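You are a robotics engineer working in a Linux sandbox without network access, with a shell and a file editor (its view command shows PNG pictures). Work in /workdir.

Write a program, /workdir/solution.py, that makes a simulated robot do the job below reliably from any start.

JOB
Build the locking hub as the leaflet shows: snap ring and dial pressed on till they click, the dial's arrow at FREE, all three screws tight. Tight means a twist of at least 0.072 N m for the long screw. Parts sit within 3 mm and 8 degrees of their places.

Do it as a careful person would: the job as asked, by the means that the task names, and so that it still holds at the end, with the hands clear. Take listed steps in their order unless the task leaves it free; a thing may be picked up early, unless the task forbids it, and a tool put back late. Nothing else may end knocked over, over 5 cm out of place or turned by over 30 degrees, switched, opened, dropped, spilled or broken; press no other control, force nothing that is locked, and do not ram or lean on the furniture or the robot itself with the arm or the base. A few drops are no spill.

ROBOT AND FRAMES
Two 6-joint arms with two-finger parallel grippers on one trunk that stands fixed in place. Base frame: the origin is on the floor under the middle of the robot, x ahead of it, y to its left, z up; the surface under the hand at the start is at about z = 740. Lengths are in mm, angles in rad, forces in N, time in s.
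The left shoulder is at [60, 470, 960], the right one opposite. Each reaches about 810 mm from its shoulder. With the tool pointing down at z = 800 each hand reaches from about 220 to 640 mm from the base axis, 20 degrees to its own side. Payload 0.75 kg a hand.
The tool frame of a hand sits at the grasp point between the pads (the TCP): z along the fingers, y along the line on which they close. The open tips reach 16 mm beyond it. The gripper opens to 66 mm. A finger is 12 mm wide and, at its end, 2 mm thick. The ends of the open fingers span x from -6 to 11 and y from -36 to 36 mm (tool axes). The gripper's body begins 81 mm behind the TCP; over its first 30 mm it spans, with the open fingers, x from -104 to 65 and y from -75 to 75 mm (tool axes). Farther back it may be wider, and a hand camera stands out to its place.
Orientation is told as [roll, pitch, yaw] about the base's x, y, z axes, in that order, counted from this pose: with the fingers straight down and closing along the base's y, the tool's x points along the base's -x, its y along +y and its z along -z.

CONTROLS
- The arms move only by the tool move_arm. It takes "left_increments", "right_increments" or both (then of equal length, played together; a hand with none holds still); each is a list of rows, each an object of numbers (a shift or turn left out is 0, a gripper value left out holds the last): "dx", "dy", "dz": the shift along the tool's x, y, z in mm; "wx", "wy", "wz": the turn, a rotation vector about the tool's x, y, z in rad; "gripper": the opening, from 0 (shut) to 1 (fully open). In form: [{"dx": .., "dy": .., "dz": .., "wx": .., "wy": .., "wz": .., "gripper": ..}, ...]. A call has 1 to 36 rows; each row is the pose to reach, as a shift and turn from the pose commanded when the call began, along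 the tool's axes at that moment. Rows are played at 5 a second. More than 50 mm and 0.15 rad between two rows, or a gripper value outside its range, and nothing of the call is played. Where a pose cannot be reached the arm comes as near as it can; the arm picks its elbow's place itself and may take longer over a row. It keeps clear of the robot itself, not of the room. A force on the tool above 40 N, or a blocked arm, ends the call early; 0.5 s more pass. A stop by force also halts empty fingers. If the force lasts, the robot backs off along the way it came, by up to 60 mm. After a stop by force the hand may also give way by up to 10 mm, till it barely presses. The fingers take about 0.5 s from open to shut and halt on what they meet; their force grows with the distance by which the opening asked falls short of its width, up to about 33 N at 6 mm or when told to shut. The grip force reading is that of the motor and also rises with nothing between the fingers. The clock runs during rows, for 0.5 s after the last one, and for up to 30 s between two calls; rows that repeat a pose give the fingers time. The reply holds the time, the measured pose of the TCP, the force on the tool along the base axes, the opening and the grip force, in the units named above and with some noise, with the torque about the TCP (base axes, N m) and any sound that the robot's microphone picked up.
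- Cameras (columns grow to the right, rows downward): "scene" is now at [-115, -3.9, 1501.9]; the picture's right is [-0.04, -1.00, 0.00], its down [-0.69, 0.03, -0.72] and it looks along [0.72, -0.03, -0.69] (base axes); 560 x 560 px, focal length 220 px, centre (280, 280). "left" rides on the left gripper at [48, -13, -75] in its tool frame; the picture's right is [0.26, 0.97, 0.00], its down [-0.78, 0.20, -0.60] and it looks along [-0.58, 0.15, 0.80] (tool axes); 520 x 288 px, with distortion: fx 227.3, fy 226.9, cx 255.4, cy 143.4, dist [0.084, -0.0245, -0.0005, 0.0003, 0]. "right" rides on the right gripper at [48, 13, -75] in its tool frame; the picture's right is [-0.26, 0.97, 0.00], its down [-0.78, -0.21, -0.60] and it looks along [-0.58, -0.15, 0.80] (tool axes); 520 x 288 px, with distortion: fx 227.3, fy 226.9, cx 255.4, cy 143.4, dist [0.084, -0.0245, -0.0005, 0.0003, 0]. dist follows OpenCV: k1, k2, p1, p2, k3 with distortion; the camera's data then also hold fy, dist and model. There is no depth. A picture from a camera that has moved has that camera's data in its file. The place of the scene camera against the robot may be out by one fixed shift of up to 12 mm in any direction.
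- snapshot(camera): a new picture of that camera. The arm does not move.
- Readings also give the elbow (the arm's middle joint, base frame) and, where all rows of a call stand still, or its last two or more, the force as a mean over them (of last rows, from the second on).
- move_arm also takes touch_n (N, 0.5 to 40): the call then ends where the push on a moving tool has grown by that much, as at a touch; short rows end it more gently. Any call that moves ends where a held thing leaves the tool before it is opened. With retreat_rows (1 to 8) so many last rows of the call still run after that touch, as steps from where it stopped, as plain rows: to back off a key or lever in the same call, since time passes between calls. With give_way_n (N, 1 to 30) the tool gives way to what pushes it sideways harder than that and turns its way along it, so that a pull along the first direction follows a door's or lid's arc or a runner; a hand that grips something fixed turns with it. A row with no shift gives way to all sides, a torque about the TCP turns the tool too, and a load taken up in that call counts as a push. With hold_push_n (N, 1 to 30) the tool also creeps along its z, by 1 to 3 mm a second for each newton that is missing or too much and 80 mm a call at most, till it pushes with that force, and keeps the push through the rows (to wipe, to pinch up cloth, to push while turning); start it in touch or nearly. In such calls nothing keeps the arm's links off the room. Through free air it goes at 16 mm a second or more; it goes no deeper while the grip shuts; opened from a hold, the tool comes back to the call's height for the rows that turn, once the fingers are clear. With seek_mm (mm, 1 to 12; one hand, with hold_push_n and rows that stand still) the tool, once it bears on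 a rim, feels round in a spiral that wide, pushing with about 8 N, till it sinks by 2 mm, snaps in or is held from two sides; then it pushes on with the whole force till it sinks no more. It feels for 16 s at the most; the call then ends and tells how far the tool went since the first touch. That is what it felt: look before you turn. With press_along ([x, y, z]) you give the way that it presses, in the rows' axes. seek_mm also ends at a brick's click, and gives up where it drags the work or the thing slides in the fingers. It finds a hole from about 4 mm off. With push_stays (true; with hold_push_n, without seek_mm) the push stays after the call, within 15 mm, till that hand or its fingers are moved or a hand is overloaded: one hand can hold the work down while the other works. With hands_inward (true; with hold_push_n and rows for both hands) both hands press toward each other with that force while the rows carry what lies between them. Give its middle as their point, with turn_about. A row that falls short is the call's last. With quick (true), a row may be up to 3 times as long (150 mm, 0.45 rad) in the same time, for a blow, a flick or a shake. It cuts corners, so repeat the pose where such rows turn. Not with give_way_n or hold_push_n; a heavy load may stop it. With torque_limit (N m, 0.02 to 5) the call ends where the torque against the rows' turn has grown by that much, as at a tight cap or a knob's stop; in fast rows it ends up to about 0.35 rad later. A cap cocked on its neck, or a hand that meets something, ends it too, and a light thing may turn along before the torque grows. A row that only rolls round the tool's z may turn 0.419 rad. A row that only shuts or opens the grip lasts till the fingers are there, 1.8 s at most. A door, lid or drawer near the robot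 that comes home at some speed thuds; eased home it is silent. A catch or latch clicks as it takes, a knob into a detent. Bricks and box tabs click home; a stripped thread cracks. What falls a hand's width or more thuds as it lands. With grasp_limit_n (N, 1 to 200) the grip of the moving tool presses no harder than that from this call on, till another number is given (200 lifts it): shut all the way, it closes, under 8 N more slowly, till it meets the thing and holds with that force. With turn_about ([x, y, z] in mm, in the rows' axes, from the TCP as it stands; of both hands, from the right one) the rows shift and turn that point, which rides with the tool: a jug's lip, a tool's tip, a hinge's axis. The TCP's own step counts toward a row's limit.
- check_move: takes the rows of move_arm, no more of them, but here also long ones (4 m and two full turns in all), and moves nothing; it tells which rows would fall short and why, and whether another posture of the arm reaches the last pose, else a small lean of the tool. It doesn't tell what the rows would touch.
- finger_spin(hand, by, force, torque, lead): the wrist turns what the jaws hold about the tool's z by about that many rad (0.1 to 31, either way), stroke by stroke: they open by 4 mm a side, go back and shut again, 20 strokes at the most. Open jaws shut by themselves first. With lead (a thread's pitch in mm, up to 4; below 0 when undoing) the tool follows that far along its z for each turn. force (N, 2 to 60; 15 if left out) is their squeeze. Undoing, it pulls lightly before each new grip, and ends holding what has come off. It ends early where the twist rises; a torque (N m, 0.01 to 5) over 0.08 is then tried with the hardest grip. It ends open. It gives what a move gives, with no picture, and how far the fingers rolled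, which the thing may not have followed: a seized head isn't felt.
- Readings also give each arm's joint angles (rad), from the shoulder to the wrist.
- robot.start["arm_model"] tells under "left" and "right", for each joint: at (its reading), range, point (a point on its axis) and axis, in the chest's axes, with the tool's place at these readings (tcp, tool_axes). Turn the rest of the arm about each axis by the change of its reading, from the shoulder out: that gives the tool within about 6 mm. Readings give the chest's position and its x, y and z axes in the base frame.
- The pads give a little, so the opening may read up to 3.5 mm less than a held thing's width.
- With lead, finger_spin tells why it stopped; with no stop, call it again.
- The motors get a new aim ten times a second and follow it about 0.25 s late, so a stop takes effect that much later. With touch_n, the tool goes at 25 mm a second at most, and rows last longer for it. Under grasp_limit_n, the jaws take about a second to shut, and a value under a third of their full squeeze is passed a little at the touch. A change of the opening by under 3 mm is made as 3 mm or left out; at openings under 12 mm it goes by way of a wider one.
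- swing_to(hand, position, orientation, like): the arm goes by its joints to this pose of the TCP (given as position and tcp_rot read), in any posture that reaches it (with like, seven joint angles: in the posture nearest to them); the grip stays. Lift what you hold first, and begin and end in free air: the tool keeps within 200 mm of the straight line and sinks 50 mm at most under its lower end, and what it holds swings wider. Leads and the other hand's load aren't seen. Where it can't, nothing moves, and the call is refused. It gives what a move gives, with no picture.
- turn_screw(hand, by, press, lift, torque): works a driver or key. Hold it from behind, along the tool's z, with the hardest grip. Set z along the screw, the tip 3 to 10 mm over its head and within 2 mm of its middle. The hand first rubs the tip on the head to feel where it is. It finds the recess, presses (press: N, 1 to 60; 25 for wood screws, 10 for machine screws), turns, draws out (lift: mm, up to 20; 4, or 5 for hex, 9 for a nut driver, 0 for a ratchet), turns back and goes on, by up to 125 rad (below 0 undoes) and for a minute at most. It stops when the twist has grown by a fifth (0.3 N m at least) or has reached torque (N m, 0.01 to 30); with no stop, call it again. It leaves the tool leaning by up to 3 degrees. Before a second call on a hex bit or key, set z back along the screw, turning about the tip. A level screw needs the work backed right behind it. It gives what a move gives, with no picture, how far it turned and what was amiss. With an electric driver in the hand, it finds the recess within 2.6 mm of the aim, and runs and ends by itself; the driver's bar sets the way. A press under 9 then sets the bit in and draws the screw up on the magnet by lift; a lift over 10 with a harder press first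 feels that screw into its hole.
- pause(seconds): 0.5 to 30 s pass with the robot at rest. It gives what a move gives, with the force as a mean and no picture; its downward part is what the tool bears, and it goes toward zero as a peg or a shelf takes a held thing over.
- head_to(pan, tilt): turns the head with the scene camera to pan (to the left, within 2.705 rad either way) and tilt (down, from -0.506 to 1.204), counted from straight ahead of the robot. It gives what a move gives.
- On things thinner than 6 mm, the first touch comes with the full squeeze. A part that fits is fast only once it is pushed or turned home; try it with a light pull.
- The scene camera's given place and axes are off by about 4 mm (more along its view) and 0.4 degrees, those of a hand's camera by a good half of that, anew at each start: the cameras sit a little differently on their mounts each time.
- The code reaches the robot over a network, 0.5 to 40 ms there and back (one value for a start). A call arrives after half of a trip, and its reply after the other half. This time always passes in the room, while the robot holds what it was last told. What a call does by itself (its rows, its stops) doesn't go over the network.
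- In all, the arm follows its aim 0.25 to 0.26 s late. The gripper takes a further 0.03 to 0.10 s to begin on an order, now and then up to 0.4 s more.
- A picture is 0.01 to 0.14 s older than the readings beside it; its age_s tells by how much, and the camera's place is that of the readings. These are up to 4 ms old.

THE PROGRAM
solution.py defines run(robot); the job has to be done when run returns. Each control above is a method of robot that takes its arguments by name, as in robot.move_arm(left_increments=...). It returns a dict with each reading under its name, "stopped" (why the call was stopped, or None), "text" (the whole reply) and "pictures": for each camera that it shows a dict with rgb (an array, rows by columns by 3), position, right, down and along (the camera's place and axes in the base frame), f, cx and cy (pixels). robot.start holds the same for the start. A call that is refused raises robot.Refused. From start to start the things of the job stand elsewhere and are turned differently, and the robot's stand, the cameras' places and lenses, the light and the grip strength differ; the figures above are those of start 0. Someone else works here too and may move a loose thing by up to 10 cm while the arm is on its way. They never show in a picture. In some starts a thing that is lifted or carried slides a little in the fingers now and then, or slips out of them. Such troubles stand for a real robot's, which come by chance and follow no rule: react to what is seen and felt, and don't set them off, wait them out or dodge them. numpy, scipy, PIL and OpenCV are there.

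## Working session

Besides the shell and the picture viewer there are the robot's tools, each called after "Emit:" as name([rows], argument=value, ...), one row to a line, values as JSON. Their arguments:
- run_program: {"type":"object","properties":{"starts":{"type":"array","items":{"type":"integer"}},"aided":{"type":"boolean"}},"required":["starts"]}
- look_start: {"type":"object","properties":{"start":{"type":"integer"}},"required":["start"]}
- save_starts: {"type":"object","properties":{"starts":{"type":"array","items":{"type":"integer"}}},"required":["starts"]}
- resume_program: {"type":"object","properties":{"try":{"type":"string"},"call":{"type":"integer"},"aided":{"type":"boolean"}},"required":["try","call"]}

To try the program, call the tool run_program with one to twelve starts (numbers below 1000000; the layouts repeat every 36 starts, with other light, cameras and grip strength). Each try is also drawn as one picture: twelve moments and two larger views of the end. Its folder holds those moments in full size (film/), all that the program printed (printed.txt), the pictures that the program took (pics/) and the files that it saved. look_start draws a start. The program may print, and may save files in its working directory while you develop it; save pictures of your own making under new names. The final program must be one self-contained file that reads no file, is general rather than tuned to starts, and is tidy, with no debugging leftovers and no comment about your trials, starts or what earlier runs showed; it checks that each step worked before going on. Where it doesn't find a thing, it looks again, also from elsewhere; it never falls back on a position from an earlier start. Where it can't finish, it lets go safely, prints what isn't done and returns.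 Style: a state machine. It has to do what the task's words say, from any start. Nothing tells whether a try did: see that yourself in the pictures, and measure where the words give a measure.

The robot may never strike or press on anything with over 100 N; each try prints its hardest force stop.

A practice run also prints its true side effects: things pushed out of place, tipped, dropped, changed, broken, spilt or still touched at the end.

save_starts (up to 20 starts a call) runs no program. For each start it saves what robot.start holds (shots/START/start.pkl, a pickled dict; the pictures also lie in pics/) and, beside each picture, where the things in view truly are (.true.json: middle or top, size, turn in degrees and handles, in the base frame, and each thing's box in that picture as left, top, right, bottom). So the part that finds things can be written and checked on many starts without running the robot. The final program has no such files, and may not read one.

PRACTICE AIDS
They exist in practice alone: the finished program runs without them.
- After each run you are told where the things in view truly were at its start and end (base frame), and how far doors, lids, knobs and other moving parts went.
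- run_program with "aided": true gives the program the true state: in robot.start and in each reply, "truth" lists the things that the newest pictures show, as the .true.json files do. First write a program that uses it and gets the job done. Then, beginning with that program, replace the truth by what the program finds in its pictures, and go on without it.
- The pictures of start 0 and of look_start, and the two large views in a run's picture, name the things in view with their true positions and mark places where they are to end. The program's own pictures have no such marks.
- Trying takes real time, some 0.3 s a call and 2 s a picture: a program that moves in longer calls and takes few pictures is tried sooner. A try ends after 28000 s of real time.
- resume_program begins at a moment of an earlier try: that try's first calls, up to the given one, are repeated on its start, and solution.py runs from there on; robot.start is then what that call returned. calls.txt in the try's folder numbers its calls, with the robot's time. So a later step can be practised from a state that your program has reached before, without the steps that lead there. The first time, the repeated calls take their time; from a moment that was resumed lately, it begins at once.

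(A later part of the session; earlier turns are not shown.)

```bash
cd /workdir && cat src/k_job.py
```

```text
# ---------------------------------------------------------------- the job

IN_HAND = np.array([2.5, 0.5, 2.5, 0.02, 0.1, 0.04])
AT_HUB = np.array([1.5, 1.5, 1.2, 0.006, 0.006, 0.006])
STILL = np.array([0.4, 0.4, 0.4, 0.002, 0.002, 0.002])
IN_PLACE = np.array([0.8, 0.8, 0.6, 0.008, 0.008, 0.02])
SLIDES = [(0, 0, 0), (0, 0, 0.12), (0, 0, -0.12), (0, 0, 0.24), (0, 0, -0.24), (-1.5, 3, 0), (1.5, -3, 0)]
WIDE_SLIDES = list(product((-4, 0, 4), (-5, 0, 5), (-0.5, -0.33, -0.16, 0, 0.16, 0.33, 0.5)))
SWIVELS = list(product((-4, 4), (-4, 4), (-1.0, -0.85, -0.68, 0.68, 0.85, 1.0)))
NUDGES = np.array([(-0.5, 0, 0), (-1.5, 0.6, 0), (-1.5, -0.6, 0), (0.3, 0, 0), (-2.3, 0, 0), (-0.7, 1.2, 0), (-0.7, -1.2, 0)])
COVER_PUSHES = [(0, 0, -8.0), (-4.0, 0, -9.0), (-3.0, -2.5, -9.0), (-3.0, 2.5, -9.0), (3.0, 0, -9.0)]
BODY_TOP = 34.0
TWISTS = (0.14, 0.08)
DRIVER_PUSH = 9.0
PATIENCE = 14


class Job(Survey):
    """The state machine. Each state is a method that returns the next one.

    part: what is being worked on. move: how it is taken next. attempt: the move that last brought it to the hub.
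    screw: the one that the driver is set on. cover_lifted: the cover has risen, and the screws that are in must draw it down.
    """

    def __init__(self, robot):
        super().__init__(robot)
        self.part, self.move, self.attempt, self.screw = None, None, None, None
        self.post, self.driver_rest, self.cover_lifted = np.zeros(3), None, False

    def slack_screws(self):
        return [part for part in self.parts if part.shape is SCREW and not part.tight]

    def progress(self):
        self.setbacks, self.attempt = 0, None
        mark_point(self, 'c%d%s' % (len(self.fitted), 't' * (3 - len(self.slack_screws()))))

    # -- measuring

    def in_hand(self, arm, pictures, things=(), doubts=(), hiding=()):
        """Fits the held part, with whatever else is given; the first picture is from the holding hand."""
        part, grip, fits = arm.held.part, arm.tool @ pose(PINCH), []
        if not arm.holds():
            raise Trouble("the %s has left the fingers" % part.name)
        part.pose = arm.tool @ arm.held.pose
        doubts = {**dict(doubts), part: doubt(IN_HAND, part, grip) + doubt([0, 0, 0, 0, 0, 0.05])}
        for slides in (SLIDES, WIDE_SLIDES + SWIVELS * (part is self.driver)):
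            starts = [grip @ twist([x, 0, z, 0, turn, 0]) @ inv(grip) @ part.pose for x, z, turn in slides]
            fits += [Fit([*things, part], pictures, doubts, starts={part: start}, riding={part: pictures[0]}, hiding=hiding)
                     for start in starts]
            fit = max(fits, key=lambda fit: fit.score(part) + fit.score())
            if fit.score(part) > 0.5:
                break
        held = keep_turn(part, arm.mount @ fit.between(pictures[0], part), arm.held.pose)
        say('  hand pics', [p.index for p in pictures], 'part', np.array([fit.score(part, p) for p in pictures]), 'hub', np.array([[fit.score(t, p) for p in pictures] for t in things]).ravel(), 'w', arm.width, 'slid', np.round(untwist(inv(arm.held.pose) @ held) * DEG, 1))
        note(fit)
        arm.held.pose, part.pose = held if fit.score(part) > UNSEEN else arm.held.pose, None
        return fit

    def take_bearings(self, arm):
        """Sets an arm's belief of its place by a look at the hub; tells whether the hub was seen."""
        other = arm.partner
        place = other.tool @ other.held.pose if other.held else self.part.pose
        hiding = [] if place is None else [Thing(self.part.shape, place)] * (self.part not in self.fitted)
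        camera = self.locate(arm, arm.look(other), arm.q, 14, [6, 6, 6, 0.03, 0.03, 0.03], hiding)
        if camera is not None:
            self.calibrate()
            arm.set_trim(camera @ inv(arm.tool @ arm.mount))
        return camera is not None

    def watch(self, arm, target, unlike=None):
        """Takes the other hand to where it can watch this one at work on a point."""
        eye = arm.partner
        for _ in range(3):
            self.travel(eye, self.posts(arm, target, unlike), OPENING)
            if self.take_bearings(eye):
                self.post = eye.tool[:3, 3]
                return
            unlike = apply(eye.tool, eye.mount[:3, 3])
        raise Trouble("the hub is not seen from the side")

    def watched(self, arm):
        return norm(arm.partner.tool[:3, 3] - self.post) < 15.0

    def stereo(self, arm, earlier=()):
        """Pictures of the hub from both hands, what it is known by, the doubts about all these, and the rest of it."""
        pictures, (marks, rest) = [arm.look(), *earlier, arm.partner.look(arm)], self.landmarks()
        doubts = {mark: doubt(IN_PLACE) for mark in marks if mark.shape in (CAM, COVER)}
        doubts.update({picture: doubt(STILL if k else AT_HUB, picture, self.base.pose) for k, picture in enumerate(pictures)})
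        return pictures, marks, doubts, rest

    def adopt(self, arm, fit, pictures, marks):
        """Takes over what a fit tells of the cameras' places and of the parts on the hub."""
        for hand, picture in ((arm, pictures[0]), (arm.partner, pictures[-1])):
            hand.set_trim(fit.poses[picture] @ inv(picture.pose) @ hand.trim)
        for mark in marks:
            if fit.score(mark) > SEEN:
                mark.pose = fit.poses[mark]

    def sight(self, arm, earlier=()):
        """Measures the held part against the hub; tells how well it shows in all, and from the side."""
        pictures, marks, doubts, rest = self.stereo(arm, earlier)
        fit = self.in_hand(arm, pictures, marks, doubts, rest)
        self.adopt(arm, fit, pictures, marks)
        say('    off', np.round(self.offset(arm.tool @ arm.held.pose, 0) * DEG, 1), 'cams', *[np.round(untwist(inv(self.base.pose) @ fit.poses[p] @ inv(p.pose) @ self.base.pose) * DEG, 1) for p in pictures], truth_of(self, self.part, arm.tool @ arm.held.pose))
        return fit.score(self.part), fit.score(self.part, pictures[-1])

    def first_sight(self, arm):
        """Measures the held part over its mate: from a second side too, if the first one does not tell enough."""
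        target = self.goal(self.part, self.part.entry)[:3, 3]
        self.watch(arm, target)
        if self.part is self.driver or min(self.sight(arm)) < FAINT:
            earlier = arm.partner.look(arm)
            self.watch(arm, target, earlier.pose[:3, 3])
            if self.sight(arm, [earlier])[0] < UNSEEN:
                raise Trouble("the %s is not seen in the fingers" % self.part.name)

    def offset(self, T, height):
        """How far a pose of the part is from the one over its mate at this height."""
        return untwist(inv(self.goal(self.part, height, self.move.turn) @ self.part.nose) @ T @ self.part.nose)

    # -- handling

    def holding_at(self, T):
        """The tool's pose that gives the held part this pose, or comes as near to that as the reach allows."""
        arm, held = self.move.arm, self.move.arm.held
        pivot = rot_log((held.pose @ self.move.grip)[:3, :3])
        noses = [pose(held.nose(), rot_exp(-share * pivot) @ held.pose[:3, :3]) for share in np.linspace(0, 1, 9)]
        poses = [arm.leant(T @ held.part.nose @ inv(nose), held.nose(), held.part.give) for nose in noses]
        return next((S for S in poses if arm.slack(S) > -20), poses[0])

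    def aim(self, height):
        """The tool's pose with the held part over its mate, at a height over the flange."""
        return self.holding_at(self.goal(self.part, height, self.move.turn))

    def overlap(self):
        """How much deeper than planned the fingers hold the part."""
        return max(self.part.low - tips_height(inv(self.move.arm.held.pose)), 0)

    def lower(self, aside=(0, 0, 0)):
        """Lowers the held part on its mate as far as the fingers can follow it; tells its height over the flange."""
        arm, part = self.move.arm, self.part
        T = shifted(self.aim(part.entry), np.array(aside) - UP * part.entry)
        return arm.sink(T, arm.held.nose(), part.free + self.overlap(), part.push)

    def enter(self):
        """Sets the held part on its mate till the pictures show it lined up and in; tells its height over the flange."""
        arm, part = self.move.arm, self.part
        depth, short = min(4.5, part.entry - part.free), 4.0 if part.rod else 3.0
        self.first_sight(arm)
        for k, nudge in enumerate(min(depth / 2, 1) * NUDGES):
            entry = part.entry + self.overlap() * (part.shape is COVER)
            T, point = shifted(self.aim(entry), rot_z(arm.azimuth(arm.tool[:3, 3])) @ nudge), arm.held.nose()
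            way = arm.approach(T, point, 0.55, short)
            arm.follow([way(height) for height in np.linspace(short, -depth - 0.5, 5)[1:]], free=False)
            say('    stroke', arm.miss(T, point) @ rot_z(arm.azimuth(arm.tool[:3, 3])))
            arm.sink(T, point, 1.5 - depth, 3.0)
            seen, _ = self.sight(arm)
            off = self.offset(arm.tool @ arm.held.pose, 0)
            play = 3.5 if part.rod and off[2] < entry - 2.5 else part.play + 0.12 * k
            if seen > UNSEEN and norm(off[:2]) < play and norm(off[3:5]) < part.sway:
                height = self.lower() if part.shape is PIN else off[2]
                if height < entry - depth + 2.7 or part is self.driver:
                    return height
        raise Trouble("the %s does not go in" % part.name)

    def let_go(self, arm):
        """Opens the fingers round the held part, and takes the hand off it."""
        part = arm.held.part
        arm.relax()
        part.pose, arm.held = arm.tool @ arm.held.pose, None
        arm.grip(min(arm.width + 6, OPENING), 3)
        arm.rise(part.hull(part.pose)[:, 2].max() - tips_height(arm.tool) + 14)

    def leave(self):
        """Lets the part go at the place on the table that it was brought to."""
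        place = self.move.place
        self.let_go(self.move.arm)
        self.part.pose = pose([*self.part.pose[:2, 3], place[2, 3]], place[:3, :3])
        self.setbacks += 0.5

    # -- states: getting ready

    def prepare(self):
        """Measures the cameras and the arms, and finds everything."""
        for arm in self.arms:
            if not arm.learn_camera():
                self.overlook(arm, 260, 330)
                arm.learn_camera()
        first = self.find_base()
        for arm in (first, first.partner):
            self.gauge(arm, FAR_VIEWS, 25.0)
        self.survey()
        for arm in self.arms:
            self.gauge(arm, NEAR_VIEWS)
        mark_point(self, 'c0')
        return self.choose

    def search(self):
        """Looks for what is missing: on the table, and then on the hub if it has been there."""
        self.survey()
        if self.part.pose is not None:
            return self.plan
        self.setbacks += 2
        return self.inspect if self.attempt else self.choose

    def choose(self):
        """Takes up the next step of the leaflet."""
        self.part = next((part for part in self.parts if part not in self.fitted), None)
        if self.part is None or self.setbacks > PATIENCE:
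            return self.finish
        unturned = [screw for screw in self.slack_screws() if screw in self.fitted and screw.owed > 0]
        if self.cover_lifted and unturned:
            self.part = unturned[0]
            return self.run_down
        if self.part.shape is DIAL and self.slack_screws():
            self.part = next((screw for screw in self.slack_screws() if screw.cross is None), self.driver)
            if self.part is not self.driver:
                return self.run_down if self.part.owed > 0 else self.study
        if self.part.pose is None:
            return self.search
        if self.part is self.driver and self.driver.cross is None:
            return self.study
        on_hub = self.attempt and norm((self.part.pose - self.goal(self.part, 0))[:2, 3]) < 12 and not lying(self.part.pose)
        return self.inspect if on_hub else self.plan

    # -- states: taking a part

    def plan(self):
        """Chooses the hand and the grip."""
        part = self.part
        for arm in self.arms:
            arm.set_trim(np.eye(4))
        part.pose = self.grounded(part)
        part.low = part.lowest if self.in_store(part, part.pose) else max(part.lowest, 0.8)
        if part.shape is SCREW:
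            part.mate = COVER
        if part is self.driver:
            self.move = self.driver_grip(self.slack_screws())
        elif lying(part.pose):
            ends = [part.pose, part.pose @ pose([0, 0, part.height], rot_x(np.pi))][:1 + (part.shape is PIN)]
            self.move, part.pose = max(((self.raising(part, T), T) for T in ends), key=lambda pair: pair[0].worth)
        else:
            self.move = self.route(part)
            if self.move.worth < -1 and part.shape is PIN:
                self.move = self.tight_route(part)
        loose = part.pose[2, 3] < FLANGE - 5 and part is not self.driver and not self.in_store(part, part.pose)
        if self.move.worth < -1 and loose:
            self.move = self.shoving(part)
        if self.move.worth < -1:
            self.doubt_place(part)
            raise Trouble("no hand can take the " + part.name)
        say('PLAN', part.name, self.move.arm.side, 'worth %.2f' % self.move.worth, 'at', np.round(part.pose[:3, 3]), 'tilt %.2f' % tilt_of(part.pose), 'lean %.2f' % np.arccos(-self.move.grip[2, 2]), 'heading', round(np.degrees(heading_of(part.pose @ self.move.grip))), 'turn', round(np.degrees(self.move.turn)), None if self.move.place is None else self.move.place[:2, 3], self.move.dragged, 'SHOVE' * (self.move.shift is not None), 't', round(REC.t))
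        return self.close_in

    def way_up(self):
        """The direction from which the fingers come to the part."""
        return self.part.pose[:3, 2] if self.part.leans(self.part.pose) else UP

    def close_in(self):
        """Measures the part from beside it and from just over it."""
        part, arm, grip = self.part, self.move.arm, self.move.grip
        self.use(arm)
        self.travel(arm, self.vantage(arm, part, (part.pose @ grip)[:3, :3]), OPENING)
        first, clutter, before = arm.look(), [Clutter(self.blocks(part))], part.pose
        sigmas = IN_HOLDER if part is self.driver else LEANING if part.leans(before) else RESTING
        score, found = spot(part.shape, [first], [before], 18, sigmas, part.period * (part.cross is None), hiding=clutter)
        say('  first pic', first.index, 'score %.2f' % score, np.round(untwist(inv(part.pose) @ keep_turn(part, found, part.pose)) * DEG, 1), truth_of(self, part, found))
        note_pose(first, part.shape, found)
        if score < FAINT:
            self.doubt_place(part, gone=True)
            raise Trouble("the %s is not where it was" % part.name)
        part.pose = keep_turn(part, found, before)
        change = untwist(inv(before) @ part.pose)
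        if norm(change[3:]) > 0.2 or norm(change[:2]) > 10:
            self.setbacks += 1
            return self.plan if self.setbacks <= PATIENCE else self.finish
< truncated lines 279-446 >
...e hub still needs."""
        part = self.part
        off = self.offset(part.pose, part.seat)
        pressed_home = self.move.arm.heard or part.shape is PIN and part.presses > 1
        centred = norm(off[:2]) < part.play + 1.5 and norm(off[3:5]) < 0.15
        lined_up = centred and abs(off[5]) < (0.1 if part.shape is not DIAL else 0.125 if pressed_home else 0.07)
        seated = lined_up and off[2] < (16.0 if part.shape is SCREW else 4.5 if pressed_home else 2.5)
        if seated and (pressed_home or not part.force or part.presses > 3):
            if part.shape not in (CAM, COVER, DIAL):
                part.pose = self.goal(part, part.seat, self.move.turn)
            self.fitted.append(part)
            part.fitting = self.move
            self.progress()
            return self.choose
        self.setbacks += 0.5
        say('  JUDGE not seated', np.round(off * DEG, 1))
        if self.setbacks > PATIENCE:
            return self.finish
        if lined_up and part.force and part.pose[2, 3] < FLANGE + part.entry - 3 * (part.shape is SNAP_RING):
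            return self.press
        if part.shape is COVER and norm(off[:2]) < 7:
            return self.align if centred else self.coax
        return self.coax if part.sway > 0.2 and norm(off[:2]) < 7 and part.coaxed < 3 else self.plan

    def coax(self):
        """Draws a ring or the cover, which hangs on its mate, toward its high side with the shut fingertips."""
        arm, part, R = self.move.arm, self.part, self.move.axes
        centre, tip = apply(part.pose, [0, 0, part.height]), fingertip(R)
        way = unit(((self.goal(part, 0) - part.pose @ part.nose)[:3, 3] - 20 * part.pose[:3, 2]) * [1, 1, 0])
        T = pose([*centre[:2], max(centre[2], FLANGE + 33)] - R @ tip, R)
        self.travel(arm, shifted(T, UP * 16), 0.0)
        arm.approach(T, tip, 0.8)
        for place in (T, shifted(T, way * (part.shape.tubes[0, 3] + 3.0))):
            arm.line(shifted(place, UP * arm.miss(place, tip)[2]), 2.0, free=False)
            arm.sink(place, tip, -12.0, 3.0)
            arm.relax()
        arm.rise(22)
        part.coaxed += 1
        return self.inspect

    def align(self):
        """Turns the cover by a screw hole, with a corner of the shut fingertips, till it drops over the clutch ring's lugs."""
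        arm, cover = self.move.arm, self.part
        error, (hole, R) = self.offset(cover.pose, cover.seat)[5], self.cover_handle(arm, cover)
        tip, turn = fingertip(R), np.clip(-error - 0.03 * np.sign(error), -0.5, 0.5)
        T = pose(apply(cover.pose, hole) - R @ tip, R)
        self.travel(arm, shifted(T, UP * 16), 0.0)
        arm.approach(T, tip, 0.7)
        arm.sink(T, tip, -10.0, 3.0)
        say('ALIGN error %.1f' % np.degrees(error), 'hole', hole, 'heading %.0f lean %.2f' % (np.degrees(heading_of(T)), np.arccos(-R[2, 2])), 'miss', arm.miss(T, tip))
        arm.draw(T, tip, rot_z(yaw_of(cover.pose)) @ (rot_z(turn) @ hole - hole), 4.0)
        arm.relax()
        arm.rise(22)
        return self.inspect

    def press(self):
        """Presses the part home with the fingertips."""
        arm, part, R = self.move.arm, self.part, self.move.axes
        tip = fingertip(R)
        T = pose(apply(part.pose, [0, 0, part.height]) - R @ tip, R)
        self.travel(arm, shifted(T, UP * 16), 20.0 if part.shape is SNAP_RING else 0.0)
        way = arm.approach(T, tip, 0.6)
        arm.follow([way(height) for height in (1.5, 0, -1.5)], free=False)
        for force in np.linspace(8, part.force, 6):
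            stopped = arm.press(shifted(T, UP * (arm.miss(T, tip)[2] - 1.0)), tip, -UP * force, rows=2)
            say('    poke %.0f' % force, arm.miss(T, tip) @ rot_z(arm.azimuth(T[:3, 3])), 'F', np.round(arm.force @ rot_z(arm.azimuth(T[:3, 3]))), extra(arm.reply)[:80])
            if arm.heard or stopped:
                break
        part.presses += 1
        self.setbacks += 0.5
        arm.relax()
        arm.rise(20)
        return self.inspect

    # -- states: the screws

    def run_down(self):
        """Runs a screw down with the fingers, stroke by stroke, just over the height at which they feel the cover."""
        screw = self.part
        arm, poses = self.finger_stroke(screw)
        if len(poses) < 6:
            raise Trouble("no hand can turn the screw")
        head, poses = apply(inv(poses[0]) @ screw.pose, [0, 0, 62]), poses[::2]
        self.use(arm)
        self.travel(arm, shifted(poses[len(poses) // 2], UP * 30), OPENING)
        self.take_bearings(arm)
        arm.follow([arm.joints(shifted(T, UP * 22)) for T in poses[len(poses) // 2::-1]], FINGER_GAP)
        way = arm.approach(poses[0], head, 1.0, 12.0, 20.0)
        arm.follow([way(height) for height in (9, 6, 3)], free=False, grasp_limit_n=200)
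        floor = min(arm.sink(poses[0], head, -3.0, 6.0), 4.0)
        say('    floor %.1f' % floor)
        arm.relax()
        before, slips, lift = screw.owed, 0, 0.0
        while screw.owed > 0 and slips < 6:
            level = shifted(poses, UP * (floor + 1.0 + 0.05 * max(screw.owed - 12.0, 0)))
            start, stroke = heading_of(arm.tool), [arm.joints(shifted(T, UP * lift)) for T in level]
            m0 = arm.miss(level[0], head)
            stopped = arm.follow([stroke[0], *stroke], 0.0, free=False)
            held, slipped = 6.2 < arm.width < 10.2 and not stopped, "left the tool" in (stopped or "")
            screw.owed -= max(wrap(start - heading_of(arm.tool)), 0.2) * (held or slipped)
            screw.owed *= not (slipped and screw.owed < 4.0)
            slips += 0 if held else 1 if slipped else 6
            say('    turn owed %.1f' % screw.owed, 'm0', np.round(m0, 1), 'm1', np.round(arm.miss(level[-1], head), 1), 'w', arm.width, 'F', np.round(arm.force), 'lift %.1f' % lift, 'real %.0f' % (_time.time() - _t0))
            arm.follow([stroke[-1]] * 2 + stroke[::-1] * (slips < 6), FINGER_GAP, free=False)
            lift = np.clip(lift - 0.5 * arm.miss(level[0], head)[2], -2.0, 3.0)
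        arm.rise(25)
        arm.look(); say('   ', truth_of(self, screw, screw.pose))
        mark_point(self, 'r%d' % self.parts.index(screw))
        if screw.owed <= 0 and not screw.tries:
            self.progress()
        if screw.owed <= 0 or screw.owed < before - 1.0:
            return self.choose
        screw.missed += 1
        if screw.missed == 2 and screw.owed == FULL_RUN:
            self.fitted.remove(screw)
            self.attempt, screw.dropped = screw.fitting, True
            return self.inspect
        raise Trouble("the fingers do not get hold of the screw")

    def study(self):
        """Looks down on a screw, or on the driver in its holder, to see how its cross is turned."""
        part = self.part
        top = apply(part.pose, [0, 0, part.height])
        views = {arm: self.views_down(arm, top) for arm in self.arms}
        arm = min(views, key=lambda arm: min((cost for cost, _ in views[arm]), default=np.inf))
        self.use(arm)
        arm.set_trim(np.eye(4))
        self.travel(arm, ranked(views[arm]), OPENING)
        if part is self.driver:
            picture = arm.look()
            score, found = spot(DRIVER, [picture], [part.pose], 12, IN_HOLDER * [1, 1, 1, 1, 1, 5], part.period)
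            note_pose(picture, DRIVER, found)
            clear, cross = score > UNSEEN, yaw_of(found)
            say('STUDY driver pic', picture.index, 'score %.2f' % score, 'change %.0f' % np.degrees(wrap(cross - yaw_of(part.pose), part.period)), 'cross %.0f' % np.degrees(cross), 'cost %.2f' % min(c for c, _ in views[arm]))
            part.pose = part.pose @ pose(R=rot_z(clear * wrap(cross - yaw_of(part.pose), part.period)))
        else:
            self.take_bearings(arm)
            picture = arm.look()
            score, cross = cross_in(picture, top)
            note_pose(picture, SCREW, part.pose)
            say('STUDY', self.parts.index(part), arm.side, 'pic', picture.index, 'score %.2f' % score, 'cross %.0f' % np.degrees(cross), 'cost %.2f' % min(c for c, _ in views[arm]), truth_of(self, part, part.pose))
            clear, cross = score > SEEN, cross + self.chance.normal(0, 0.07 * max(part.tries - 2, 0))
        if clear or self.setbacks > 2:
            part.cross = cross
        self.setbacks += not clear
        return self.choose

    def next_screw(self):
        """Chooses the screw that suits the grip on the driver best; if none does, the driver is put back."""
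        arm = self.move.arm
        odds = [(screw.prospect(self.driver_arc(arm, screw))[0], screw) for screw in self.slack_screws() if screw.cross is not None]
        say('  odds', [(self.parts.index(s), round(o, 2)) for o, s in odds], 'pivot %.2f' % norm(rot_log((arm.held.pose @ self.move.grip)[:3, :3])))
        best, self.screw = best_of(odds)
        return self.tighten if best > 0.08 and tilt_of(arm.held.pose @ self.move.grip) < 0.3 else self.stow

    def tighten(self):
        """Sets the driver on the screw a little short of the recess's turn, and sweeps it round."""
        arm, driver, screw = self.move.arm, self.driver, self.screw
        self.move.turn = yaw_of(screw.prospect(self.driver_arc(arm, screw))[1]) - yaw_of(self.base.pose)
        driver.home, screw.tries = screw.home, screw.tries + 1
        turns = yaw_of(self.driver_arc(arm, screw))
        mark_point(self, 'd%d_%d' % (self.parts.index(screw), screw.tries))
        say('TIGHTEN', self.parts.index(screw), 'arc', round(np.degrees(SWING_STEP * len(turns))), 'from', round(np.degrees(turns[0])), 'start', round(np.degrees(self.move.turn + yaw_of(self.base.pose))), 'cross', round(np.degrees(screw.cross)), truth_of(self, screw, screw.pose))
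        if screw.tries % 2 == 0:
            screw.cross, screw.owed = None, 4 * np.pi * (screw.tries % 6 == 0)
        self.travel(arm, self.aim(driver.entry + 13))
        screw.tight = self.enter() < driver.entry + 2.5 and self.twist()
        arm.relax()
        arm.rise(18)
        self.use(arm)
        self.in_hand(arm, [arm.look()]); say('   tight', screw.tight, truth_of(self, screw, screw.pose))
        if screw.tight:
            self.progress()
        return self.next_screw

    def twist(self):
        """Sweeps the driver round under a push; tells whether the twist rose to its limit, twice at the same turn."""
        arm, driver, stops = self.move.arm, self.driver, []
        self.park(arm.partner)
        tip, places = arm.held.pose[:3, 3], self.driver_arc(arm, self.screw)
        height = min(arm.sink(self.aim(driver.entry), tip, -2.5, 6.0), 0.5)
        poses, turns = shifted(places @ inv(arm.held.pose), UP * (height - 0.7)), yaw_of(places)
        while len(stops) < 8 and len(poses):
            here = yaw_of(arm.tool @ arm.held.pose)
            ahead = poses[abs(wrap(turns - here)).argmin():][:36]
            arm.press(ahead[0], tip, -UP * DRIVER_PUSH, rows=2)
            stopped = arm.sweep(ahead[1:], tip, -UP * DRIVER_PUSH, torque_limit=TWISTS[len(stops) % 2])
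            stops.append(yaw_of(arm.tool @ arm.held.pose))
            say('    swept from %.0f to %.0f of %.0f' % (np.degrees(here), np.degrees(stops[-1]), np.degrees(turns[-1])), 'tip', np.round(apply(inv(self.goal(driver, 0)) @ arm.tool, tip), 1), 'h %.1f' % (apply(ahead[0], tip)[2] - FLANGE), 'tq', arm.reply[arm.side + '_ft_torque'], 'F', np.round(arm.force), 'w', arm.width)
            if "torque" not in (stopped or ""):
                break
            if len(stops) > 1 and abs(wrap(stops[-1] - stops[-2])) < 0.35:
                return True
        return False

    def stow(self):
        """Puts the driver back in its holder."""
        arm, (q, held) = self.move.arm, self.driver_rest
        self.use(arm)
        arm.set_trim(np.eye(4))
        rest = arm.true_pose(q) @ held
        self.travel(arm, self.holding_at(shifted(rest, UP * 54)))
        for k in range(12):
            self.in_hand(arm, [arm.look()])
            T, tip = self.holding_at(shifted(rest, polar(1.4 * k ** 0.5, 2.4 * k))), arm.held.pose[:3, 3]
            arm.approach(shifted(T, UP * 39), tip, 0.8)
            if arm.sink(T, tip, 2.0, 3.0) < 12.0:
                self.let_go(arm)
                arm.look(); say('   stowed', truth_of(self, self.driver, self.driver.pose))
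                return self.choose
        raise Trouble("the driver does not go into its holder")

    # -- states: setbacks, and the end

    def recover(self):
        """Frees the hands after a setback. A part that is still held is tried again or put down."""
        for arm in self.arms:
            arm.grip(None)
            if not arm.holds():
                if arm.held:
                    place = self.goal(self.part, self.part.entry)
                    over_hub = self.attempt is self.move and norm((arm.tool @ arm.held.pose - place)[:2, 3]) < 20
                    self.part.pose, self.part.dropped, arm.held = place if over_hub else None, True, None
                arm.grip(min(arm.width + 8, OPENING))
            arm.unwind()
            if arm.tool[2, 3] < 900:
                arm.line(arm.raised(arm.tool, arm.tool[2, 3] + 35), 6.0)
        holding = any(arm.held for arm in self.arms)
        if self.setbacks > PATIENCE + 3 * holding:
            return self.finish
        if not self.floors:
            return self.prepare
        if not holding:
            if self.setbacks % 4 >= 3:
                self.survey()
            return self.choose
        if self.part is self.driver:
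            return self.stow
        if self.part.shape is SCREW:
            self.part.mate = COVER
            return self.insert
        way_down = self.way_down(self.move.arm, inv(self.move.arm.held.pose) if self.part.rod else self.move.grip)
        if self.move.place is None and (way_down.worth < 0 or self.part.rod and self.setbacks < 3):
            return self.insert
        self.move = way_down if way_down.worth >= 0 else self.move
        return self.set_down

    def finish(self):
        """Lets go of what is still held, on whatever is under it, and takes the hands away."""
        for arm in self.arms:
            if arm.held:
                arm.sink(arm.tool, PINCH, TABLE - arm.tool[2, 3], 3.0)
                self.let_go(arm)
            self.park(arm)
        return None

    def report(self):
        undone = ["the %s is not fitted" % part.name for part in self.parts if part not in self.fitted]
        undone += ["a screw is not tight" for screw in self.slack_screws() if screw in self.fitted]
        print("Not done: %s." % "; ".join(undone) if undone else "The hub is built.")


def run(robot):
    job = Job(robot)
    state = job.prepare
    while state:
        try:
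            state = state()
        except (Trouble, robot.Refused, np.linalg.LinAlgError) as trouble:
            print("Setback: %s." % trouble)
            job.setbacks += 1
            state = job.recover if job.setbacks < PATIENCE + 8 else None
    job.report()
```

```bash
cd /workdir && sed -n 275,450p src/k_job.py
```

```text
        change = untwist(inv(before) @ part.pose)
        if norm(change[3:]) > 0.2 or norm(change[:2]) > 10:
            self.setbacks += 1
            return self.plan if self.setbacks <= PATIENCE else self.finish
        T, up = part.pose @ grip, self.way_up()
        self.travel(arm, shifted(T, up * ((part.hull(part.pose) @ up).max() - (apply(T, PAD) @ up).min() + 16)))
        second, ray = arm.look(), unit(part.pose[:3, 3] - first.pose[:3, 3])
        doubts = {part: doubt(sigmas * [0.7, 0.7, 1, 1, 1, 0.6], part, pose(part.pose[:3, 3])),
                  first: doubt(STILL, first, part.pose)}
        starts = [{part: shifted(part.pose, ray * depth)} for depth in np.arange(-16, 17, 4)]
        starts += [{part: S, first: S @ inv(part.pose) @ first.pose}
                   for S in peaks(part.shape, second, [part.pose], 9, 2, clutter) if not part.rod]
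        fit = max((Fit([part], [first, second], doubts, (6, 4, 2), start, hiding=clutter) for start in starts),
                  key=lambda fit: fit.score(first) + fit.score(second))
        say('  second pic', second.index, 'score', np.array([fit.score(first), fit.score(second)]), np.round(untwist(inv(part.pose) @ fit.poses[part]) * DEG, 1), fit.poses[part][:3, 3])
        note(fit)
        if min(fit.score(first), fit.score(second)) < UNSEEN or fit.score() < FAINT:
            self.doubt_place(part)
            raise Trouble("the two views of the %s do not agree" % part.name)
        part.pose = keep_turn(part, fit.poses[part], part.pose)
        return self.pick if self.move.shift is None else self.shove

    def shove(self):
        """Moves a part with the shut fingertips to where a hand can take it: from its side, or the cover by a screw hole."""
        part, arm, shift = self.part, self.move.arm, self.move.shift
        T, way = part.pose @ self.move.grip, unit(shift)
        self.travel(arm, shifted(T, UP * 20), 0.0)
        if part.shape is COVER:
            tip = fingertip(T[:3, :3])
            arm.approach(T, tip, 0.7, 5.0)
            arm.sink(T, tip, -8.0, 3.0)
            say('TOW miss', arm.miss(T, tip), 'shift', shift)
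            arm.draw(T, tip, shift, 4.0)
            part.pose = towed(part.pose, apply(self.move.grip, tip), arm.miss(T, tip))
            arm.relax()
        else:
            arm.line(T, 5.0)
            arm.line(shifted(T, shift), 5.0, free=False)
            part.pose = shifted(part.pose, way * max(way @ arm.miss(T, PINCH) - SHOVE_GAP, 0))
            arm.line(shifted(arm.tool, -SHOVE_GAP * way), 4.0)
        arm.rise(30)
        self.setbacks += 1
        return self.choose

    def pick(self):
        """Takes the part and lifts it."""
        part, arm, grip = self.part, self.move.arm, self.move.grip
        T, flat, dragged = part.pose @ grip, lying(part.pose), self.move.dragged
        bearing = COVER_PUSHES if part.shape is COVER else [(0, 0, -4.0)] * bool(flat or part.low > part.lowest)
        span = 5.0 if flat and part.shape is SCREW else part.span
        arm.grip(part.opening, 1)
        way = arm.approach(T, PINCH, 0.8 if part.shape is COVER else 1.2, 8.0, 18.0, self.way_up())
        arm.follow([way(height) for height in (6, 4, 2, 0)], free=not bearing)
        for force in bearing:
            arm.press(shifted(T, UP * (arm.miss(T, PINCH)[2] - 1.0)), PINCH, rot_z(heading_of(T)) @ force, rows=2)
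            say('  miss', force, arm.miss(T, PINCH))
            if arm.miss(T, PINCH)[2] < 0.3:
                break
        if not bearing: say('  miss', arm.miss(T, PINCH))
        if arm.grip(0, grasp_limit_n=10.0 if dragged else part.squeeze):
            arm.grip(0)
        if bearing and not dragged:
            arm.relax()
        say('  width', arm.width, 'force', arm.squeeze)
        shallow = part.shape is COVER and arm.width < 39.6 and not dragged
        if abs(arm.width - span + 1.0) > np.clip(0.22 * span, 1.7, 3.5) + 2.5 * dragged or arm.squeeze < 4.0 or shallow:
            self.doubt_place(part)
            raise Trouble("the fingers missed the " + part.name)
        held = inv(arm.tool) @ part.pose
        held[1, 3] -= apply(held @ grip, PINCH)[1]
        lift, arm.held, part.pose = self.lift(part), Hold(part, held, arm.width), None
        part.leads, part.dropped = [], False
        if dragged:
            return self.drag
        if part is self.driver:
            self.driver_rest, part.cross, self.setbacks = (arm.q, held), None, self.setbacks + 1
        arm.rise(lift)
        self.in_hand(arm, [arm.look()])
        return self.next_screw if part is self.driver else self.insert if self.move.place is None else self.set_down

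    def drag(self):
        """Draws the part over the table to where it can be lifted."""
        arm = self.move.arm
        T = self.move.place @ inv(arm.held.pose)
        path = arm.line_path(arm.tool, shifted(T, UP * (arm.tool[2, 3] - 1.0 - T[2, 3])), 6.0)
        poses = np.array([arm.tool, *map(arm.true_pose, path)])
        arm.sweep(poses[1:first_of(arm.slack(poses) < min(arm.slack(arm.tool), 0) - 4.0)], PINCH, -UP * 4.0)
        self.move.place = pose(self.move.place[:3, 3], rot_z(yaw_of(arm.tool @ arm.held.pose)))
        self.leave()
        return self.choose

    def set_down(self):
        """Puts the part on the table, to be taken anew."""
        arm, place = self.move.arm, self.move.place
        self.use(arm)
        arm.set_trim(np.eye(4))
        self.travel(arm, self.holding_at(shifted(place, UP * 18)))
        self.in_hand(arm, [arm.look()])
        arm.sink(self.holding_at(place), arm.held.pose[:3, 3], -8.0, 3.0)
        self.leave()
        return self.choose

    # -- states: fitting a part

    def insert(self):
        """Enters the held part and lowers it."""
        arm, part = self.move.arm, self.part
        mark_point(self, 'h%d' % len(self.fitted))
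        part.presses, part.coaxed, arm.heard, self.attempt = 0, 0, False, self.move
        self.move.axes = (self.goal(part, 0, self.move.turn) @ self.move.grip)[:3, :3]
        self.travel(arm, self.aim(part.entry + 13))
        self.enter()
        if part.shape is SCREW:
            return self.feed
        if part.free < part.entry and part.shape is not PIN:
            self.lower()
        mark_point(self, 'i%d' % len(self.fitted))
        self.let_go(arm)
        return self.inspect

    def feed(self):
        """Takes a screw on through the body, drawing the cover's hole over the body's on the way."""
        arm, screw = self.move.arm, self.part
        arm.sink(self.aim(0), arm.held.pose[:3, 3], BODY_TOP + 10, 3.0)
        screw.mate = BASE
        for k in range(8):
            aside = polar(0.45 * k ** 0.5, 2.4 * k)
            arm.line(shifted(self.aim(BODY_TOP + 8), aside), 1.5, free=False)
            self.sight(arm)
            arm.line(shifted(self.aim(BODY_TOP + 3), aside), 1.5, free=False)
            if self.lower(aside) < BODY_TOP - 5:
                self.let_go(arm)
                return self.inspect
        raise Trouble("the screw does not find the body's hole")

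    def inspect(self):
        """Measures how the part sits on the hub."""
        self.move = self.attempt
        arm, part = self.move.arm, self.part
        home = self.goal(part, part.seat, self.move.turn)
        top, part.pose = apply(home, [0, 0, part.height]), home if part.pose is None else part.pose
        if not self.watched(arm):
            self.use(arm)
        self.travel(arm, watch_pose(arm, self.move.axes, top, 140 + part.radius, self.blocks()), OPENING)
        if not self.watched(arm):
            self.watch(arm, top)
        pictures, marks, doubts, rest = self.stereo(arm)
        part.pose = home
        doubts[part] = doubt([2, 2, 12, 0.1, 0.1, 0.1])
        level = [shifted(home, UP * z) for z in np.arange(0, min(part.entry - part.seat, 40) + 3, 3.0)]
        hanging = [level[max(len(level) - k, 0)] @ pose(R=R) for R in TILTS[:8] for k in (2, 4) if not part.rod]

        def best_fit(starts):
            return max((Fit([*marks, part], pictures, doubts, starts={part: start}, hiding=rest) for start in starts),
                       key=lambda fit: fit.score(part) + fit.score())

        fit = best_fit(level + hanging)
        if part.shape in (COVER, DIAL):
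            fit = best_fit(fit.poses[part] @ pose(R=rot_z(turn)) for turn in np.arange(0, 2 * np.pi, 0.2))
        note(fit)
        self.adopt(arm, fit, pictures, marks)
        say('  inspect pics', [p.index for p in pictures], 'part', np.array([fit.score(part, p) for p in pictures]), 'hub', np.array([[fit.score(t, p) for p in pictures] for t in marks]).ravel(), 'off', np.round(untwist(inv(home) @ keep_turn(part, fit.poses[part], home)) * DEG, 1), truth_of(self, part, home))
        seen = min(fit.score(part, picture) for picture in pictures) > FAINT if part.dropped else fit.score(part) > UNSEEN
        part.pose = keep_turn(part, fit.poses[part], home) if seen else None
        self.cover_lifted = part.shape is SCREW and fit.score(marks[-1]) < FAINT
        mark_point(self, 'n%d' % len(self.fitted))
        if part.pose is None:
            raise Trouble("the %s is not seen on the hub" % part.name)
        return self.judge

    def judge(self):
        """Decides what the part on the hub still needs."""
        part = self.part
        off = self.offset(part.pose, part.seat)
        pressed_home = self.move.arm.heard or part.shape is PIN and part.presses > 1
        centred = norm(off[:2]) < part.play + 1.5 and norm(off[3:5]) < 0.15
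```

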